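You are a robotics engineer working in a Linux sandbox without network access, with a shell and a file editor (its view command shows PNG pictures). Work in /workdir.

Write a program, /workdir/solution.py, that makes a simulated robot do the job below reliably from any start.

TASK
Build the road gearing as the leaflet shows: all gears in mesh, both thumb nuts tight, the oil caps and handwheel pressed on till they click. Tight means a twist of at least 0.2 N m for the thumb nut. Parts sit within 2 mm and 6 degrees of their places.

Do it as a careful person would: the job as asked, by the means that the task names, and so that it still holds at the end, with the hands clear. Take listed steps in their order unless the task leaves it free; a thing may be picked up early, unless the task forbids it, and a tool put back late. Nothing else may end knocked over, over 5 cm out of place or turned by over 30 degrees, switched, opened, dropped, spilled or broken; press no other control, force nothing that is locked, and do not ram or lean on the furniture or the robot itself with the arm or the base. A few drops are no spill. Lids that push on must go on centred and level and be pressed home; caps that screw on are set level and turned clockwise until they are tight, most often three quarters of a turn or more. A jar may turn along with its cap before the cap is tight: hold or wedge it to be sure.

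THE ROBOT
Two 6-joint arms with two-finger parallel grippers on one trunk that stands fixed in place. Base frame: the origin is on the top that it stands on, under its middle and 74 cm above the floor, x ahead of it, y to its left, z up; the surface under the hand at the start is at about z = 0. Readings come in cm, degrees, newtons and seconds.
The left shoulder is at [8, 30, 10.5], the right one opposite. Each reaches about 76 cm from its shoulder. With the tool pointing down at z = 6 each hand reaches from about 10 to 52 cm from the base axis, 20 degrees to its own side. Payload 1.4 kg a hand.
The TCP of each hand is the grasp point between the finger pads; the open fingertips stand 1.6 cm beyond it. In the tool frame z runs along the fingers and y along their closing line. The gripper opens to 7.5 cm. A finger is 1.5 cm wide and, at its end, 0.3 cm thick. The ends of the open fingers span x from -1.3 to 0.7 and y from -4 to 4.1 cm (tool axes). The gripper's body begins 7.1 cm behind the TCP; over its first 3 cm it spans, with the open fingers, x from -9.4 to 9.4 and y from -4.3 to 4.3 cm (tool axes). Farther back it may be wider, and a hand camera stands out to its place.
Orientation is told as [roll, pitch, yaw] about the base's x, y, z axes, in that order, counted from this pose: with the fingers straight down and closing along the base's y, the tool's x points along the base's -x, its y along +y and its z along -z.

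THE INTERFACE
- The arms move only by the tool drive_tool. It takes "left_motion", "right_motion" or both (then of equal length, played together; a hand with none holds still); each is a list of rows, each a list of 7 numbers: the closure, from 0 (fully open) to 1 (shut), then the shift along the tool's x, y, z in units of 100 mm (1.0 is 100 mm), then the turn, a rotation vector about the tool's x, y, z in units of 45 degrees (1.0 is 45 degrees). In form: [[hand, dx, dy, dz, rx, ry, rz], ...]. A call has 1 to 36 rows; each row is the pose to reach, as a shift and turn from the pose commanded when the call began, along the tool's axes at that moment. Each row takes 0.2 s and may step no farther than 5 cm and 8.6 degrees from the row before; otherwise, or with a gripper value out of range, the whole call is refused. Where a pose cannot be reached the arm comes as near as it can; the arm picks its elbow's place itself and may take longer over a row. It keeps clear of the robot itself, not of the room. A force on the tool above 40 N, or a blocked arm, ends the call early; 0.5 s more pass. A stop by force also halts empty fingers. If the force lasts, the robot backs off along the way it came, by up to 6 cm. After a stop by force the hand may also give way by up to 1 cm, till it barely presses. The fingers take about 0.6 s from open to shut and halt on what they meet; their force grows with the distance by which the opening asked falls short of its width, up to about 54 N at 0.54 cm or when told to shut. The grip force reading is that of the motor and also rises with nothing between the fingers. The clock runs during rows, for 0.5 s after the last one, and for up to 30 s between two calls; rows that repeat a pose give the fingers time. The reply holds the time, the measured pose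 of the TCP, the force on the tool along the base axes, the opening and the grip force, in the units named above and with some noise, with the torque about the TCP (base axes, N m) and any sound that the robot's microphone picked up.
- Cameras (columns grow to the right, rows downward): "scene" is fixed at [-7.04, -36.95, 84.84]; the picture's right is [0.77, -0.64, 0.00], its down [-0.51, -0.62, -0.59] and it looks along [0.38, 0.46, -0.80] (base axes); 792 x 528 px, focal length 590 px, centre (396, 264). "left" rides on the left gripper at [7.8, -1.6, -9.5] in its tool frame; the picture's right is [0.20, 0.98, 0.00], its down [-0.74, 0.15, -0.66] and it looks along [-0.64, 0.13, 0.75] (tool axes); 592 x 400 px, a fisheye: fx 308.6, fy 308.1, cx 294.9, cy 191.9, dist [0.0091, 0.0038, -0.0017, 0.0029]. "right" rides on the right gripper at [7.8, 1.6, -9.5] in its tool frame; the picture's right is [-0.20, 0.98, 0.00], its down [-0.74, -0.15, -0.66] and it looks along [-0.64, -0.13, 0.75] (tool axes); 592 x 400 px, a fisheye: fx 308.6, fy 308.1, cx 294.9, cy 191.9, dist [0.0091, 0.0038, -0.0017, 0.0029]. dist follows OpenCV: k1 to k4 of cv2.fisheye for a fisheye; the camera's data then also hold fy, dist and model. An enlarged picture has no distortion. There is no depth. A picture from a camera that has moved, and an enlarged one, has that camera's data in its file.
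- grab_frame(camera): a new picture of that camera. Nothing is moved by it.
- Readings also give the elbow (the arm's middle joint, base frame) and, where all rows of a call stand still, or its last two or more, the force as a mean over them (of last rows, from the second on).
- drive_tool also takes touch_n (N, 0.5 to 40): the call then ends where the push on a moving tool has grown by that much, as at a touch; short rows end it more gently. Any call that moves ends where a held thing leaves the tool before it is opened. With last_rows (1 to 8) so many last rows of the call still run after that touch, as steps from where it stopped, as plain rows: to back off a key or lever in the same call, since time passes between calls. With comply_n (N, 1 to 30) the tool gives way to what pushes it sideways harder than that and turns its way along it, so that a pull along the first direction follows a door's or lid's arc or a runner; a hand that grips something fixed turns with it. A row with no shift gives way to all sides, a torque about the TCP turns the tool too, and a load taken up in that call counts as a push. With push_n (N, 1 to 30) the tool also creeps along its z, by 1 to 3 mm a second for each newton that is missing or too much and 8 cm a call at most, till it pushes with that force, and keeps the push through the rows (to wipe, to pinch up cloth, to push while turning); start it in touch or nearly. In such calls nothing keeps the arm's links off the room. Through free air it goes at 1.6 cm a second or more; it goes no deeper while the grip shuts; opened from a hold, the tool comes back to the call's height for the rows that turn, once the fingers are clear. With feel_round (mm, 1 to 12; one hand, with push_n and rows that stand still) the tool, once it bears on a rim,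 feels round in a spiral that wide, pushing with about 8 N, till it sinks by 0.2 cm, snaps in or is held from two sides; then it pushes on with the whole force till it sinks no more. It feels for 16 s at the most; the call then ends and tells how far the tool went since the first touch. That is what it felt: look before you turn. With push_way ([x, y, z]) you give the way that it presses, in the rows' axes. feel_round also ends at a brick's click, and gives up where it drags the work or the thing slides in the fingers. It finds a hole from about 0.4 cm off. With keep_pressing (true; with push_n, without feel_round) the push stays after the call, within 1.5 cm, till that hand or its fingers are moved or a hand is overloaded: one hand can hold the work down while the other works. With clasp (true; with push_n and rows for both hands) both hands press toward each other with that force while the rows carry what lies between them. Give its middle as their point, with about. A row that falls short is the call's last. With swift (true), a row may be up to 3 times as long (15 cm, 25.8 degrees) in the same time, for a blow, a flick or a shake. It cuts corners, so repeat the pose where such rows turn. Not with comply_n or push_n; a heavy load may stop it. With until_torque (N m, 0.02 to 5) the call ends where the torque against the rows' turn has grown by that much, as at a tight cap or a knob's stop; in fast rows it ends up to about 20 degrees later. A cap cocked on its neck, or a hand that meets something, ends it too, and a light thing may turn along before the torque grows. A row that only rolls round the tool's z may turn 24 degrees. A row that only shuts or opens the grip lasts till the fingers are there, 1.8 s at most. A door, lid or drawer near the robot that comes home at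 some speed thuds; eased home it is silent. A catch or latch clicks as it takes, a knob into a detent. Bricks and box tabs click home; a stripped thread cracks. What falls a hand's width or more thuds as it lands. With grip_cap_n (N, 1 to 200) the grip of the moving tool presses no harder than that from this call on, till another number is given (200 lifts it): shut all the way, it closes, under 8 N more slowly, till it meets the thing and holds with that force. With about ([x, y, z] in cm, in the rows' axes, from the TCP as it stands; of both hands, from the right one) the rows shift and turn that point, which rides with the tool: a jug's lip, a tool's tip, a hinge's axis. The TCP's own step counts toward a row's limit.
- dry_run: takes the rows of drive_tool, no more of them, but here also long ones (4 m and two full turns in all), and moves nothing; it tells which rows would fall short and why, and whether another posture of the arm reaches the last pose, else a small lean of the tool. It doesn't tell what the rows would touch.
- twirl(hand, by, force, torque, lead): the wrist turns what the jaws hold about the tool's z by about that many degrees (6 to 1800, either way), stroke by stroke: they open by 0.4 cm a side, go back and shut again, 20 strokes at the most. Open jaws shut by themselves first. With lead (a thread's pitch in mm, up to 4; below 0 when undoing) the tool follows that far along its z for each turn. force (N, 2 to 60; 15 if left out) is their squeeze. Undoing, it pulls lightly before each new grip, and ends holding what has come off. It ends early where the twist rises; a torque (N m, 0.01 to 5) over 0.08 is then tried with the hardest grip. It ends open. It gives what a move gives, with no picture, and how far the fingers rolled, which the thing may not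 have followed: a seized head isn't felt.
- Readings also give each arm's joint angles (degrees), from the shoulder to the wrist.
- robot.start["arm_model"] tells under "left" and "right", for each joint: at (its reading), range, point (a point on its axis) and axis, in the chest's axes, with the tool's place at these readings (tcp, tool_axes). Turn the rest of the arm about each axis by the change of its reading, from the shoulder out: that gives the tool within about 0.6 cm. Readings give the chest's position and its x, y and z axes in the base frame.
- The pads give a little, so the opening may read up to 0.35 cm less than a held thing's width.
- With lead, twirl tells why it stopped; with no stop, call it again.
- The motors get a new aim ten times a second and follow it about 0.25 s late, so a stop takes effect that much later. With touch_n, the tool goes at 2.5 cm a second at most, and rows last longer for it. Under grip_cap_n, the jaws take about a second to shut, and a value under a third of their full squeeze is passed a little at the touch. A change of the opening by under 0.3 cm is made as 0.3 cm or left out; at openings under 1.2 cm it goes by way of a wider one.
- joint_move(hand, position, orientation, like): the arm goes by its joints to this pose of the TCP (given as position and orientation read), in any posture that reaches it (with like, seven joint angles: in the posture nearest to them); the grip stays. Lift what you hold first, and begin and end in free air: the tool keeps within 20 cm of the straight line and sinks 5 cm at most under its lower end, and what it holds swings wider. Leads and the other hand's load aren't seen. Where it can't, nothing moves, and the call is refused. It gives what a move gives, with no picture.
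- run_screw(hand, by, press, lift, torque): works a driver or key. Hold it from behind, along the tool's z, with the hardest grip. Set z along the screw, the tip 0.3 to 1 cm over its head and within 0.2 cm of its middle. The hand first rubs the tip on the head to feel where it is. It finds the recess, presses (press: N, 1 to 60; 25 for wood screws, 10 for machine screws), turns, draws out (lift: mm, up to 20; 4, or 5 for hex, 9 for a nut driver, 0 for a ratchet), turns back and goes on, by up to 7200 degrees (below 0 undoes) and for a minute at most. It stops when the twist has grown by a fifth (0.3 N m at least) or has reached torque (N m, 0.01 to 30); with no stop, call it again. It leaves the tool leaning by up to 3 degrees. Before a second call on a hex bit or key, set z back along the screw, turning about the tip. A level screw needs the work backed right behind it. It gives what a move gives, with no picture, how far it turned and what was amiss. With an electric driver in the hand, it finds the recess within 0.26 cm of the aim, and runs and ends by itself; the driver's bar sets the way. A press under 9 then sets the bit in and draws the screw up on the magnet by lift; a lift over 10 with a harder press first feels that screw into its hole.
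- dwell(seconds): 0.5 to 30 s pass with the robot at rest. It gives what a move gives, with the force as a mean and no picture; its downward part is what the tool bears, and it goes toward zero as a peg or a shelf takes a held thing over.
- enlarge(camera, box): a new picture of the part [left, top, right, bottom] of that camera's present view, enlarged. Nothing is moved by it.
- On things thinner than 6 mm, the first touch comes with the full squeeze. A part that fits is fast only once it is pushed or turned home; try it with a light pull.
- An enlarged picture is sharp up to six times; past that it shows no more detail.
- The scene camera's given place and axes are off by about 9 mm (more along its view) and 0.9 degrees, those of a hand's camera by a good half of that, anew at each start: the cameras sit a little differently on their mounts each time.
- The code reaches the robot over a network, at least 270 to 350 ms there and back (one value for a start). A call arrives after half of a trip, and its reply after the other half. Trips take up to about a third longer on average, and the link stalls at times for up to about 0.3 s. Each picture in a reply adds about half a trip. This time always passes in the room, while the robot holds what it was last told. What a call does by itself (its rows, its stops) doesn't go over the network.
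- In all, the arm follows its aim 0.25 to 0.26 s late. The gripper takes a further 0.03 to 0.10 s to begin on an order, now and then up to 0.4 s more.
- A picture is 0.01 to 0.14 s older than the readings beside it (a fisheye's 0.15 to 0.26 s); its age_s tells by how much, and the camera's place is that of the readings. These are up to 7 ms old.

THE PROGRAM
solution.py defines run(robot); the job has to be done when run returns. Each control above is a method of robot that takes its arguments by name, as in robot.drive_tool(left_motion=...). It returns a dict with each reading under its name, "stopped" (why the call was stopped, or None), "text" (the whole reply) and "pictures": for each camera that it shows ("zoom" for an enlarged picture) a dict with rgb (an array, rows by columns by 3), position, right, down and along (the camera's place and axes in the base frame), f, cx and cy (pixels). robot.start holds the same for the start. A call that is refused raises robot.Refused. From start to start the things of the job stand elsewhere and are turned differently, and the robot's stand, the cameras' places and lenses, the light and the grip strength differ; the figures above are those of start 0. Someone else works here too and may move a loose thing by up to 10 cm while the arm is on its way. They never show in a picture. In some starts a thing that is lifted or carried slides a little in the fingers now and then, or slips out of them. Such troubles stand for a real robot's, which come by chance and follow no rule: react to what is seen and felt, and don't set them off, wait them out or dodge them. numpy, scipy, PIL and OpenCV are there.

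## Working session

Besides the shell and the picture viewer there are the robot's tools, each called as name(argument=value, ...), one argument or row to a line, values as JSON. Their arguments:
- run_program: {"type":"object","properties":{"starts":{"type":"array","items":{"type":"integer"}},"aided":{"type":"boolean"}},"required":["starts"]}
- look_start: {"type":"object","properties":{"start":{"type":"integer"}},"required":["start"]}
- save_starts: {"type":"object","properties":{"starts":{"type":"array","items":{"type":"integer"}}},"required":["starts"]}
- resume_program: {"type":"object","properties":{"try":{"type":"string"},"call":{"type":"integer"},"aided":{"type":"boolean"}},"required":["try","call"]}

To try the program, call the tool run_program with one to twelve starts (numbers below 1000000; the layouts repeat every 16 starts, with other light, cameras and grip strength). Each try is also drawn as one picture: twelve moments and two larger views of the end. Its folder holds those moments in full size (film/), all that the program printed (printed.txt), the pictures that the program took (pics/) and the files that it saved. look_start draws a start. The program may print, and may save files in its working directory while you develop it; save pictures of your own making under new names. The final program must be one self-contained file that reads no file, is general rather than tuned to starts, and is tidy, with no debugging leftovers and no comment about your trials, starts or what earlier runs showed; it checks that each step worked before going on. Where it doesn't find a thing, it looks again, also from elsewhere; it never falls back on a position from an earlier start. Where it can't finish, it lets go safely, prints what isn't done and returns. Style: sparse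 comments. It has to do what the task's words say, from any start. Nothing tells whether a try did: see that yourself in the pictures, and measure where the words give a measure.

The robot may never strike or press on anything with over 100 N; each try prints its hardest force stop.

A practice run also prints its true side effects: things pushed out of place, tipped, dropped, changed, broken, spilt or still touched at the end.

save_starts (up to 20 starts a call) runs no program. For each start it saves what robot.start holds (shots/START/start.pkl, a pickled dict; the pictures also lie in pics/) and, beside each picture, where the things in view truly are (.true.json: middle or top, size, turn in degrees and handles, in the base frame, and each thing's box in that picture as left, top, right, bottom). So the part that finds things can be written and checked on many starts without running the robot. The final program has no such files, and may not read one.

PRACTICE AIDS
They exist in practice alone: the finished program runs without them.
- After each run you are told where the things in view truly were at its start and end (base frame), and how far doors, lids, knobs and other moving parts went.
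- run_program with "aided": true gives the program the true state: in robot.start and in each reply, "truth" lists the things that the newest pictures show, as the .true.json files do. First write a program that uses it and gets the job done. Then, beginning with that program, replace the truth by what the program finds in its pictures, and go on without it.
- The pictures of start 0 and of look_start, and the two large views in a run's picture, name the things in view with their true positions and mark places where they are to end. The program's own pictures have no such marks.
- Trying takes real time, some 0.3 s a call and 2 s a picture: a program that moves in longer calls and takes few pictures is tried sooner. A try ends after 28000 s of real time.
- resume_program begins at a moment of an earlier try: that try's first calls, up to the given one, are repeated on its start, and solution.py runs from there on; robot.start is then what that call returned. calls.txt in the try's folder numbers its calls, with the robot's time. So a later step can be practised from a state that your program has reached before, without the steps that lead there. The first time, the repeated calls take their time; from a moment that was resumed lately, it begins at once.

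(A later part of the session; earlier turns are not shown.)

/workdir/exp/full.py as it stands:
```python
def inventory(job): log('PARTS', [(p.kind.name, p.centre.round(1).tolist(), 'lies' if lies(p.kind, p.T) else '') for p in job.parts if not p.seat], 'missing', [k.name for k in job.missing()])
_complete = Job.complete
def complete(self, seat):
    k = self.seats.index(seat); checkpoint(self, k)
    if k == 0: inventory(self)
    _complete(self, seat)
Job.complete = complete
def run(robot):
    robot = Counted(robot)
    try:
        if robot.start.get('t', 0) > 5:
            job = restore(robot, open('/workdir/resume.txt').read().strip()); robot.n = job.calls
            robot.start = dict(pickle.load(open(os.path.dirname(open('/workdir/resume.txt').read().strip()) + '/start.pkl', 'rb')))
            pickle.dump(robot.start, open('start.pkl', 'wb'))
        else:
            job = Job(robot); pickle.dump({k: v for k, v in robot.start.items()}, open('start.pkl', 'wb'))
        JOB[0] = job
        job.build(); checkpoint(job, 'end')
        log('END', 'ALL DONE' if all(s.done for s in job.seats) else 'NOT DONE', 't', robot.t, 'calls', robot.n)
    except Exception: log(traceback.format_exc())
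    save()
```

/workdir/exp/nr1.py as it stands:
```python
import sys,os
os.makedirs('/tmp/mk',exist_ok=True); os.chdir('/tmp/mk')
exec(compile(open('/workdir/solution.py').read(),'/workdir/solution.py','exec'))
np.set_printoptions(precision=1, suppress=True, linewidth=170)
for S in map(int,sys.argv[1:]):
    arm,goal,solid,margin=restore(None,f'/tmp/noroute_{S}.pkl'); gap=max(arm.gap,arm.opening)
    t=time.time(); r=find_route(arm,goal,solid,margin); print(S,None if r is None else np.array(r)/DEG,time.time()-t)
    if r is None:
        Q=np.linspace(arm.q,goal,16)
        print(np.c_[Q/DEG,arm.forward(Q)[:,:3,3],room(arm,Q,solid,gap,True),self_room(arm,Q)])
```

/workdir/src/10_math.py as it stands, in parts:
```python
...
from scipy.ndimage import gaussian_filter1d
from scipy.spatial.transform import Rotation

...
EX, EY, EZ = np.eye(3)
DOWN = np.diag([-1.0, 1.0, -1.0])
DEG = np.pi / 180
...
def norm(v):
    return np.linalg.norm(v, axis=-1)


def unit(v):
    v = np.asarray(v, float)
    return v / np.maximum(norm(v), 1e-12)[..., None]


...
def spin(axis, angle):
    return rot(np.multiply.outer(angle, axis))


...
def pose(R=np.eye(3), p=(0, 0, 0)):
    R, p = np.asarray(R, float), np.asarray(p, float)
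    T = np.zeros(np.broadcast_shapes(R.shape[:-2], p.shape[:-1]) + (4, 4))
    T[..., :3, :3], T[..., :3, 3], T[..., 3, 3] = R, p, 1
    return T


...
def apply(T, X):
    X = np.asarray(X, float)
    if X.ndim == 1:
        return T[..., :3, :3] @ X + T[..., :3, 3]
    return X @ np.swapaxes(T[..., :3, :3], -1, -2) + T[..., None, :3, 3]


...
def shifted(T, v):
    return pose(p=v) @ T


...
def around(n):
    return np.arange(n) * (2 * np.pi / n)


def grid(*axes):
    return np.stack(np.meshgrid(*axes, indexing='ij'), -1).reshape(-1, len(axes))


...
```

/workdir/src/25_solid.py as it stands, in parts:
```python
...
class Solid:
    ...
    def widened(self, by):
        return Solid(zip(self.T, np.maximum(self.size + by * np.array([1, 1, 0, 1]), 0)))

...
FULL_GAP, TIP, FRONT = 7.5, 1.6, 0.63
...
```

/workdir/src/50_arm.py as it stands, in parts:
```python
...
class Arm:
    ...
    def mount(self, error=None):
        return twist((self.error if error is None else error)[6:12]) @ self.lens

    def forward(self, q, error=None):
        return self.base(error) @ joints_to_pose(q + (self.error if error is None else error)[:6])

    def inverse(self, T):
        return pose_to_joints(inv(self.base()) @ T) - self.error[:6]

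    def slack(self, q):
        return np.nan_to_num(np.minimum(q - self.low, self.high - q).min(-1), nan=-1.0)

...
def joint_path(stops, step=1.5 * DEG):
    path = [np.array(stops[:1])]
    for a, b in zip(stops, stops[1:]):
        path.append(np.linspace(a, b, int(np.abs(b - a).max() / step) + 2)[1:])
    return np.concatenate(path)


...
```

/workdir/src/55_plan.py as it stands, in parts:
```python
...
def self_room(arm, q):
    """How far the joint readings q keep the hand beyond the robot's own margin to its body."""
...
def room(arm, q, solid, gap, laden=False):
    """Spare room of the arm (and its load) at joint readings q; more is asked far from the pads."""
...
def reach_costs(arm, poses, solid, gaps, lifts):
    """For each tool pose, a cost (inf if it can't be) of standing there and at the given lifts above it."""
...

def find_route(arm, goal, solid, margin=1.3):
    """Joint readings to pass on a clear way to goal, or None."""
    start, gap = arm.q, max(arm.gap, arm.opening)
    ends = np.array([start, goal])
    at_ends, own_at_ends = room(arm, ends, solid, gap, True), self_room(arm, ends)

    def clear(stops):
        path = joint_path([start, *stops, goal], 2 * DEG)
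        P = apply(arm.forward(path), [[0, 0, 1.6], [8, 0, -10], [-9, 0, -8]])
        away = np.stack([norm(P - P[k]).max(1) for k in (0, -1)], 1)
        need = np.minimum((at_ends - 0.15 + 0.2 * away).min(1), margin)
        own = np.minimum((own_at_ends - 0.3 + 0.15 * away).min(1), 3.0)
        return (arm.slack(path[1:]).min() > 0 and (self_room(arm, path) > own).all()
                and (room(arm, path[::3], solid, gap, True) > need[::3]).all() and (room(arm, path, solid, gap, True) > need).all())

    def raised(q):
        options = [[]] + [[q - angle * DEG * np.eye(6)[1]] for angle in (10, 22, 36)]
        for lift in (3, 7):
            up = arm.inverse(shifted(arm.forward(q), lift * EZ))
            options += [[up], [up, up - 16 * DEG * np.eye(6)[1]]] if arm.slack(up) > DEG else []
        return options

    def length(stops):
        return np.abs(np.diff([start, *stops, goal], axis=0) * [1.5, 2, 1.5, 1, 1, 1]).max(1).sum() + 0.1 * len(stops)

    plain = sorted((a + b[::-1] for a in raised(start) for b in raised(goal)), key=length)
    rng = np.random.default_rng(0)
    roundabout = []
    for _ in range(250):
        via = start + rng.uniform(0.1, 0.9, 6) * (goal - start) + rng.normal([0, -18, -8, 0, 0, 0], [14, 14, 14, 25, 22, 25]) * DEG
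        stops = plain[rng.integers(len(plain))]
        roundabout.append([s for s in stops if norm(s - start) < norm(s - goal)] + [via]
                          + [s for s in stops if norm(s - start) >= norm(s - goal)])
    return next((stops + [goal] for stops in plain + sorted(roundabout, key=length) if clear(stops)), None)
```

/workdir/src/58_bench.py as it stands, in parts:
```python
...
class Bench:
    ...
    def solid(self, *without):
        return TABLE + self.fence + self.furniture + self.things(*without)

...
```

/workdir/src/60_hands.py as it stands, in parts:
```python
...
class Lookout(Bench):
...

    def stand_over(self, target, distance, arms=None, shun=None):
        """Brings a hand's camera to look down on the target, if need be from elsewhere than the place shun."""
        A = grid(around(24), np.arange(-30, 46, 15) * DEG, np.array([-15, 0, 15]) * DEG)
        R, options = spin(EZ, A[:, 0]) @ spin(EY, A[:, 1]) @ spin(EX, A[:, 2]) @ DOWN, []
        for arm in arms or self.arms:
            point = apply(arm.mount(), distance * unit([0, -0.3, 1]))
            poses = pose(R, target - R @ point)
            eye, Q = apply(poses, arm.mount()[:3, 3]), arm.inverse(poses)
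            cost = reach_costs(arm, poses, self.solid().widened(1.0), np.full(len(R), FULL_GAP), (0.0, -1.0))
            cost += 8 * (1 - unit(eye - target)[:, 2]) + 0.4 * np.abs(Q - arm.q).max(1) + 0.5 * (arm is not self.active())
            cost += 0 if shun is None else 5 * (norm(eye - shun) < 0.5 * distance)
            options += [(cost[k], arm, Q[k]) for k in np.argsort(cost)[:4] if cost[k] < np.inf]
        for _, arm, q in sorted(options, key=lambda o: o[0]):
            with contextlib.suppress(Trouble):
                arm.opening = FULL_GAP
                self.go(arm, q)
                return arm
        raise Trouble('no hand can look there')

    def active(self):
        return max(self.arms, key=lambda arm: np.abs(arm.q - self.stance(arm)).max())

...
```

```bash
cd /workdir && python3 - <<'EOF'
def sub(path, a, b, n=1):
    s = open(path).read(); assert s.count(a) >= 1, (path, a); open(path, 'w').write(s.replace(a, b, n))
P='src/55_plan.py'
s=open(P).read()
a=s.index("def find_route(")
s=s[:a]+'''def find_route(arm, goal, solid, margin=1.3):
    """Joint readings to pass on a clear way to goal, or None. Near its ends the way may be as narrow as they are."""
    ends, gap = np.array([arm.q, goal]), max(arm.gap, arm.opening)
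    at_ends, own_at_ends, corners = room(arm, ends, solid, gap, True), self_room(arm, ends), [[0, 0, 1.6], [8, 0, -10], [-9, 0, -8]]

    def clear(Q, ease):
        P = apply(arm.forward(Q), corners)
        away = np.stack([norm(P - end).max(1) for end in apply(arm.forward(ends), corners)], 1)
        need = np.minimum((at_ends - 0.15 + 0.2 * ease * away).min(1), margin * ease ** 0.5)
        own = np.minimum((own_at_ends - 0.3 + 0.15 * ease * away).min(1), 3.0 * ease ** 0.5)
        return (self_room(arm, Q) > own) & (room(arm, Q, solid, gap, True) > need)

    T, rng = arm.forward(ends), np.random.default_rng(0)
    lifted = [arm.inverse(S) for d in (3, 7) for S in (shifted(T, d * EZ), T @ pose(p=-d * EZ))]
    stops = [Q - angle * DEG * np.eye(6)[1] for Q in [ends] + lifted for angle in ((10, 22, 36) if Q is ends else (0, 16))]
    share, spread = rng.uniform(-0.3, 1.3, (500, 1)).clip(0, 1), rng.uniform(0.3, 1.3, (500, 1))
    strewn = ends[0] + share * (goal - ends[0]) + spread * rng.normal([0, -14, -8, 0, 0, 0], [14, 14, 14, 25, 22, 25], (500, 6)) * DEG
    for count, ease in ((0, 1.0), (200, 1.0), (500, 0.25)):
        nodes = np.concatenate(stops + [strewn[:count]])
        nodes = nodes[arm.slack(nodes) > DEG]
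        nodes = np.concatenate([ends, nodes[clear(nodes, ease)]])
        lengths, passed = (np.abs(nodes[:, None] - nodes) * [1.5, 2, 1.5, 1, 1, 1]).max(2) + 0.1, set()
        for _ in range(400):
            before, route = dijkstra(lengths, indices=1, return_predecessors=True)[1], [0]
            while before[route[-1]] >= 0:
                route.append(before[route[-1]])
            if len(route) == 1:
                break
            for a, b in zip(route, route[1:]):
                path = joint_path(nodes[[a, b]], 2 * DEG)[1:]
                if (a, b) not in passed and not (clear(path[::4], ease).all() and clear(path, ease).all()):
                    lengths[a, b] = lengths[b, a] = np.inf
                    break
                passed.add((a, b))
            else:
                return list(nodes[route[1:]])
    return None


'''
open(P,'w').write(s)
sub('src/10_math.py', "from scipy.spatial", "from scipy.sparse.csgraph import dijkstra\nfrom scipy.spatial")
P='src/60_hands.py'
sub(P, """        A = grid(around(24), np.arange(-30, 46, 15) * DEG, np.array([-15, 0, 15]) * DEG)
        R, options = spin(EZ, A[:, 0]) @ spin(EY, A[:, 1]) @ spin(EX, A[:, 2]) @ DOWN, []
        for arm in arms or self.arms:
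            point = apply(arm.mount(), distance * unit([0, -0.3, 1]))
            poses = pose(R, target - R @ point)
            eye, Q = apply(poses, arm.mount()[:3, 3]), arm.inverse(poses)
            cost = reach_costs(arm, poses, self.solid().widened(1.0), np.full(len(R), FULL_GAP), (0.0, -1.0))
            cost += 8 * (1 - unit(eye - target)[:, 2]) + 0.4 * np.abs(Q - arm.q).max(1) + 0.5 * (arm is not self.active())
""", """        A = grid(around(24), np.arange(-45, 46, 15) * DEG, np.arange(-30, 31, 15) * DEG, [1, 1.35])
        R, options = spin(EZ, A[:, 0]) @ spin(EY, A[:, 1]) @ spin(EX, A[:, 2]) @ DOWN, []
        for arm in self.arms:
            poses = pose(R, target) @ pose(p=-apply(arm.mount(), distance * A[:, 3:] * unit([0, -0.3, 1])))
            eye, Q = apply(poses, arm.mount()[:3, 3]), arm.inverse(poses)
            cost = reach_costs(arm, poses, self.solid().widened(1.0), np.full(len(R), FULL_GAP), (0.0, -1.0)) + 2 * A[:, 3]
            cost += 8 * (1 - unit(eye - target)[:, 2]) + 0.4 * np.abs(Q - arm.q).max(1) + 0.5 * (arm is not self.active())
""")
sub(P, "def stand_over(self, target, distance, arms=None, shun=None):", "def stand_over(self, target, distance, shun=None):")
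EOF
./mk exp/full.py; ./py exp/nr1.py 6 12 1;  (timeout 550 ./py exp/t1.py 0 1 2 3 4 5 6 7 > /tmp/m_a.txt 2>&1 & timeout 550 ./py exp/t1.py 8 9 10 11 12 13 14 15 > /tmp/m_b.txt 2>&1; wait); cat /tmp/m_a.txt /tmp/m_b.txt | cut -c1-160
```

```text
6 [[79.4 24.4 81.2 39.9 28.9 35.8]
 [78.5 36.3 75.3 45.  19.3 37.4]] 1.1475541591644287
12 [[-70.  -18.  131.5  27.5 -10.  -29.2]
 [-81.3 -23.3 127.1  51.7  32.9 -70.4]
 [-84.2  -7.1 135.   44.2  53.6 -99.8]] 0.27617311477661133
1 [[-63.9 -27.4 137.6  24.5 -24.6 -27.5]
 [-58.5 -19.8 141.6  29.7 -22.9 -35.6]] 0.5700650215148926
== start 0 14
RELAY oil cap -7.15 left cost 9.91 from [-8.8, -20.15, 0.9] to [-13.19, -5.93, 0.85] slant [0.0, 0.0] t 1213.4
END ALL DONE t 1309.6 calls 570
== start 1 13
RELAY oil cap -7.15 right cost 10.8 from [-0.8, -39.25, 0.9] to [-12.46, -7.94, 0.85] slant [0.0, 0.0] t 1241.6
END ALL DONE t 1336.0 calls 576
== start 2 15
RELAY oil cap -2.05 right cost 8.72 from [8.9, -38.25, 0.9] to [-13.19, -8.07, 0.85] slant [0.0, 0.0] t 1161.8
RESCUE 0.0 oil cap opening 2.8 width 2.17
RELAY oil cap -7.15 right cost 1.65 from [24.1, -23.65, 0.9] to [-13.19, -20.07, 0.85] slant [4.41, 4.41] t 1251.3
END ALL DONE t 1352.1 calls 581
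== start 3 15
END ALL DONE t 1308.9 calls 555
== start 4 18
RELAY oil cap 3.04 right cost 9.69 from [8.5, -16.55, 0.9] to [-16.83, -9.3, 0.85] slant [12.0, 12.0] t 1140.8
RELAY oil cap -2.05 right cost 10.25 from [19.89, -3.23, 0.85] to [-11.98, 7.63, 0.85] slant [6.0, 6.0] t 1237.8
WHY oil cap [-12.2, -29.05, 0.9] axis [0.98, -0.17, 0.0] takes [] puts [('left', [-78, -72, -66, -60, -54, -48, -42, -36, -30, -24, -18, -12, 6, 12, 18, 24, 30,
TROUBLE there is no way to take the oil cap  ['advance:2089']
EXIT search oil cap
== start 5 21
RESCUE 0.0 oil cap opening 2.4 width 1.7
RELAY oil cap -7.15 left cost 1.81 from [-7.1, 6.65, 0.9] to [-14.98, 4.63, 0.85] slant [19.72, 19.72] t 1232.3
WHY route left [[-105.68, -18.75, 139.29, 55.19, 41.86, 84.2], [-34.27, 28.32, 88.41, 74.95, -46.9, 74.19]] [0.76, -6.4, 12.97] room [2.45, 1.17] own [4.55, 16.
TROUBLE there is no clear way for the left arm  ['advance:2094', 'insert:2108', 'go:1504']
END ALL DONE t 1359.3 calls 581
== start 6 18
RELAY bearing bridge 0.0 left cost 7.85 from [8.91, 4.93, 1.25] to [-4.0, 38.0, 0.0] slant [3.27, 0.0] t 432.2
RELAY oil cap -2.05 right cost 9.73 from [9.4, -16.95, 0.9] to [-13.19, 6.07, 0.85] slant [0.0, 0.0] t 1287.5
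RESCUE 0.0 oil cap opening 2.4 width 1.7
RELAY oil cap -7.15 right cost 2.34 from [28.0, -24.05, 0.9] to [-13.19, 3.93, 0.85] slant [20.24, 20.24] t 1370.5
END ALL DONE t 1469.3 calls 621
== start 7 16
RELAY oil cap -2.05 left cost 9.56 from [18.1, -2.25, 0.9] to [-17.98, 1.63, 0.85] slant [0.0, 0.0] t 1152.7
RELAY oil cap -7.15 right cost 10.45 from [17.4, -9.45, 0.8] to [-12.46, -12.06, 0.85] slant [0.0, 0.0] t 1242.9
END ALL DONE t 1346.9 calls 585
== start 8 19
RELAY oil cap 3.04 right cost 7.95 from [17.6, -37.75, 0.9] to [-13.19, -14.07, 0.85] slant [0.0, 0.0] t 1126.7
RELAY oil cap -2.05 left cost 9.46 from [-2.9, 29.13, 0.85] to [-11.98, -1.37, 0.85] slant [18.0, 18.0] t 1216.3
RESCUE 0.0 oil cap opening 3.0 width 1.7
RELAY oil cap -7.15 right cost 3.57 from [7.9, -18.15, 0.9] to [-13.19, -11.93, 0.85] slant [6.39, 6.39] t 1310.1
END ALL DONE t 1409.8 calls 602
== start 9 17
RELAY oil cap -2.05 right cost 9.44 from [15.7, -10.15, 0.9] to [-14.98, -9.63, 0.85] slant [0.0, 0.0] t 1211.9
RESCUE 0.0 oil cap opening 2.4 width 1.7
RELAY oil cap -7.15 right cost 2.24 from [-6.8, -11.95, 0.9] to [-13.19, 3.07, 0.85] slant [12.9, 12.9] t 1296.5
END ALL DONE t 1376.3 calls 585
== start 10 17
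WHY oil cap [3.2, -17.85, 0.9] axis [-0.96, 0.28, 0.0] takes [] puts [('left', [-78, -72, -66, -60, -54, -48, -42, -36, -30, -24, -18, -12, -6, 0, 6, 12, 18, 24
TROUBLE there is no way to take the oil cap  ['advance:2089']
EXIT search oil cap
== start 11 20
WHY route right [[115.27, -12.98, 130.99, 68.96, -35.34, -102.62], [37.2, 40.37, 82.92, 73.67, 64.83, -71.38]] [0.92, 7.22, 12.36] room [3.15, 1.41] own [3.68, 
TROUBLE there is no clear way for the right arm  ['advance:2094', 'insert:2108', 'go:1504']
RELAY bearing bridge 0.0 left cost 7.58 from [8.98, -2.77, 1.2] to [-1.0, 35.0, 0.0] slant [9.27, 6.0] t 437.0
RELAY oil cap -2.05 left cost 9.87 from [20.09, 4.29, 0.85] to [3.02, 23.37, 0.85] slant [0.0, 0.0] t 1252.9
WHY oil cap [-11.5, -32.15, 0.9] axis [-0.67, 0.74, 0.0] takes [] puts [('left', [-78, -72, -66, -60, -54, -48, -42, -36, -30, -24, -18, -12, 6, 12, 18, 24, 30,
TROUBLE there is no way to take the oil cap  ['advance:2089']
EXIT search oil cap
== start 12 16
RELAY bearing bridge 0.0 left cost 6.26 from [15.5, -4.04, 0.4] to [11.0, 0.45, 1.2] slant [6.0, 6.0] t 388.0
RELAY oil cap -2.05 right cost 8.81 from [15.0, -34.85, 0.9] to [-10.19, -8.07, 0.85] slant [0.0, 0.0] t 1192.0
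RELAY oil cap -7.15 left cost 10.15 from [-8.37, -14.21, 0.85] to [5.54, 22.06, 0.85] slant [0.0, 0.0] t 1286.8
END ALL DONE t 1369.0 calls 596
== start 13 16
RELAY oil cap 3.04 right cost 10.44 from [-9.4, -31.45, 0.9] to [-11.98, 1.63, 0.85] slant [6.0, 6.0] t 1106.8
RELAY oil cap -2.05 left cost 8.72 from [17.0, 20.16, 0.85] to [-13.19, -2.93, 0.85] slant [0.0, 0.0] t 1199.8
RESCUE 0.0 oil cap opening 2.6 width 1.7
RELAY oil cap -7.15 left cost 3.64 from [-7.2, -29.55, 0.8] to [-11.98, 1.63, 0.85] slant [8.55, 8.55] t 1292.5
END ALL DONE t 1378.6 calls 590
== start 14 18
RESCUE 0.0 short spacer opening 2.8 width 2
RELAY short spacer -2.05 right cost 4.77 from [3.4, -18.15, 0.5] to [-10.0, -7.0, 0.0] slant [8.47, 8.47] t 156.0
RESCUE 0.0 oil cap opening 2.8 width 2.17
RELAY oil cap -2.05 left cost 7.3 from [-7.1, -31.75, 0.9] to [11.54, 19.06, 0.85] slant [42.28, 2.85] t 1211.8
RESCUE 0.0 oil cap opening 3.0 width 1.7
RELAY oil cap -7.15 right cost 8.1 from [-9.15, -36.0, 0.85] to [-14.98, -13.37, 0.85] slant [10.39, 10.39] t 1304.0
END ALL DONE t 1403.7 calls 601
== start 15 16
RELAY bearing bridge 0.0 left cost 7.45 from [8.17, 2.49, 1.05] to [-1.0, 35.0, 0.0] slant [2.46, 0.0] t 408.1
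RELAY oil cap -7.15 left cost 8.68 from [-9.2, -5.55, 0.9] to [-14.98, -12.63, 0.85] slant [0.0, 0.0] t 1284.7
END ALL DONE t 1385.8 calls 594
```

```bash
cd /workdir && ls -la && wc -l src/*.py exp/devlib.py exp/full.py
```

```text
total 192
drwxr-xr-x 10 agent agent   4096 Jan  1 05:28 .
drwxr-xr-x 22 root  root    4096 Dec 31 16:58 ..
drwxr-xr-x  2 agent agent   4096 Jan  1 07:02 __pycache__
-rw-r--r--  1 agent agent   1779 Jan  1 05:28 dev.py
-rw-r--r--  1 agent agent    160 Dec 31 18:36 dev0.py
drwxr-xr-x  2 agent agent   4096 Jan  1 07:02 exp
-rwxr-xr-x  1 agent agent    111 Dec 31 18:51 mk
drwxr-xr-x  2 agent agent   4096 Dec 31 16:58 pics
-rwxr-xr-x  1 agent agent    124 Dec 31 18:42 py
drwxr-xr-x 50 agent agent   4096 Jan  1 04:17 runs
drwxr-xr-x 18 agent agent   4096 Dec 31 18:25 shots
-rwxr-xr-x  1 agent agent    170 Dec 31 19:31 show
-rw-r--r--  1 agent agent 119683 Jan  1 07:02 solution.py
drwxr-xr-x  2 agent agent   4096 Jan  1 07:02 src
drwxr-xr-x  3 agent agent   4096 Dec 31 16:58 start0
-rw-r--r--  1 agent agent    729 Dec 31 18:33 tools.py
drwxr-xr-x  2 agent agent   4096 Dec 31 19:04 v
   126 src/10_math.py
    43 src/20_kin.py
    96 src/25_solid.py
   204 src/30_view.py
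    52 src/40_bed.py
   215 src/45_parts.py
   256 src/50_arm.py
   177 src/55_plan.py
    66 src/57_chart.py
   246 src/58_bench.py
   533 src/60_hands.py
   313 src/70_job.py
    48 src/base0.py
    62 src/cam.py
    56 src/kin0.py
    55 exp/devlib.py
    21 exp/full.py
  2569 total
```

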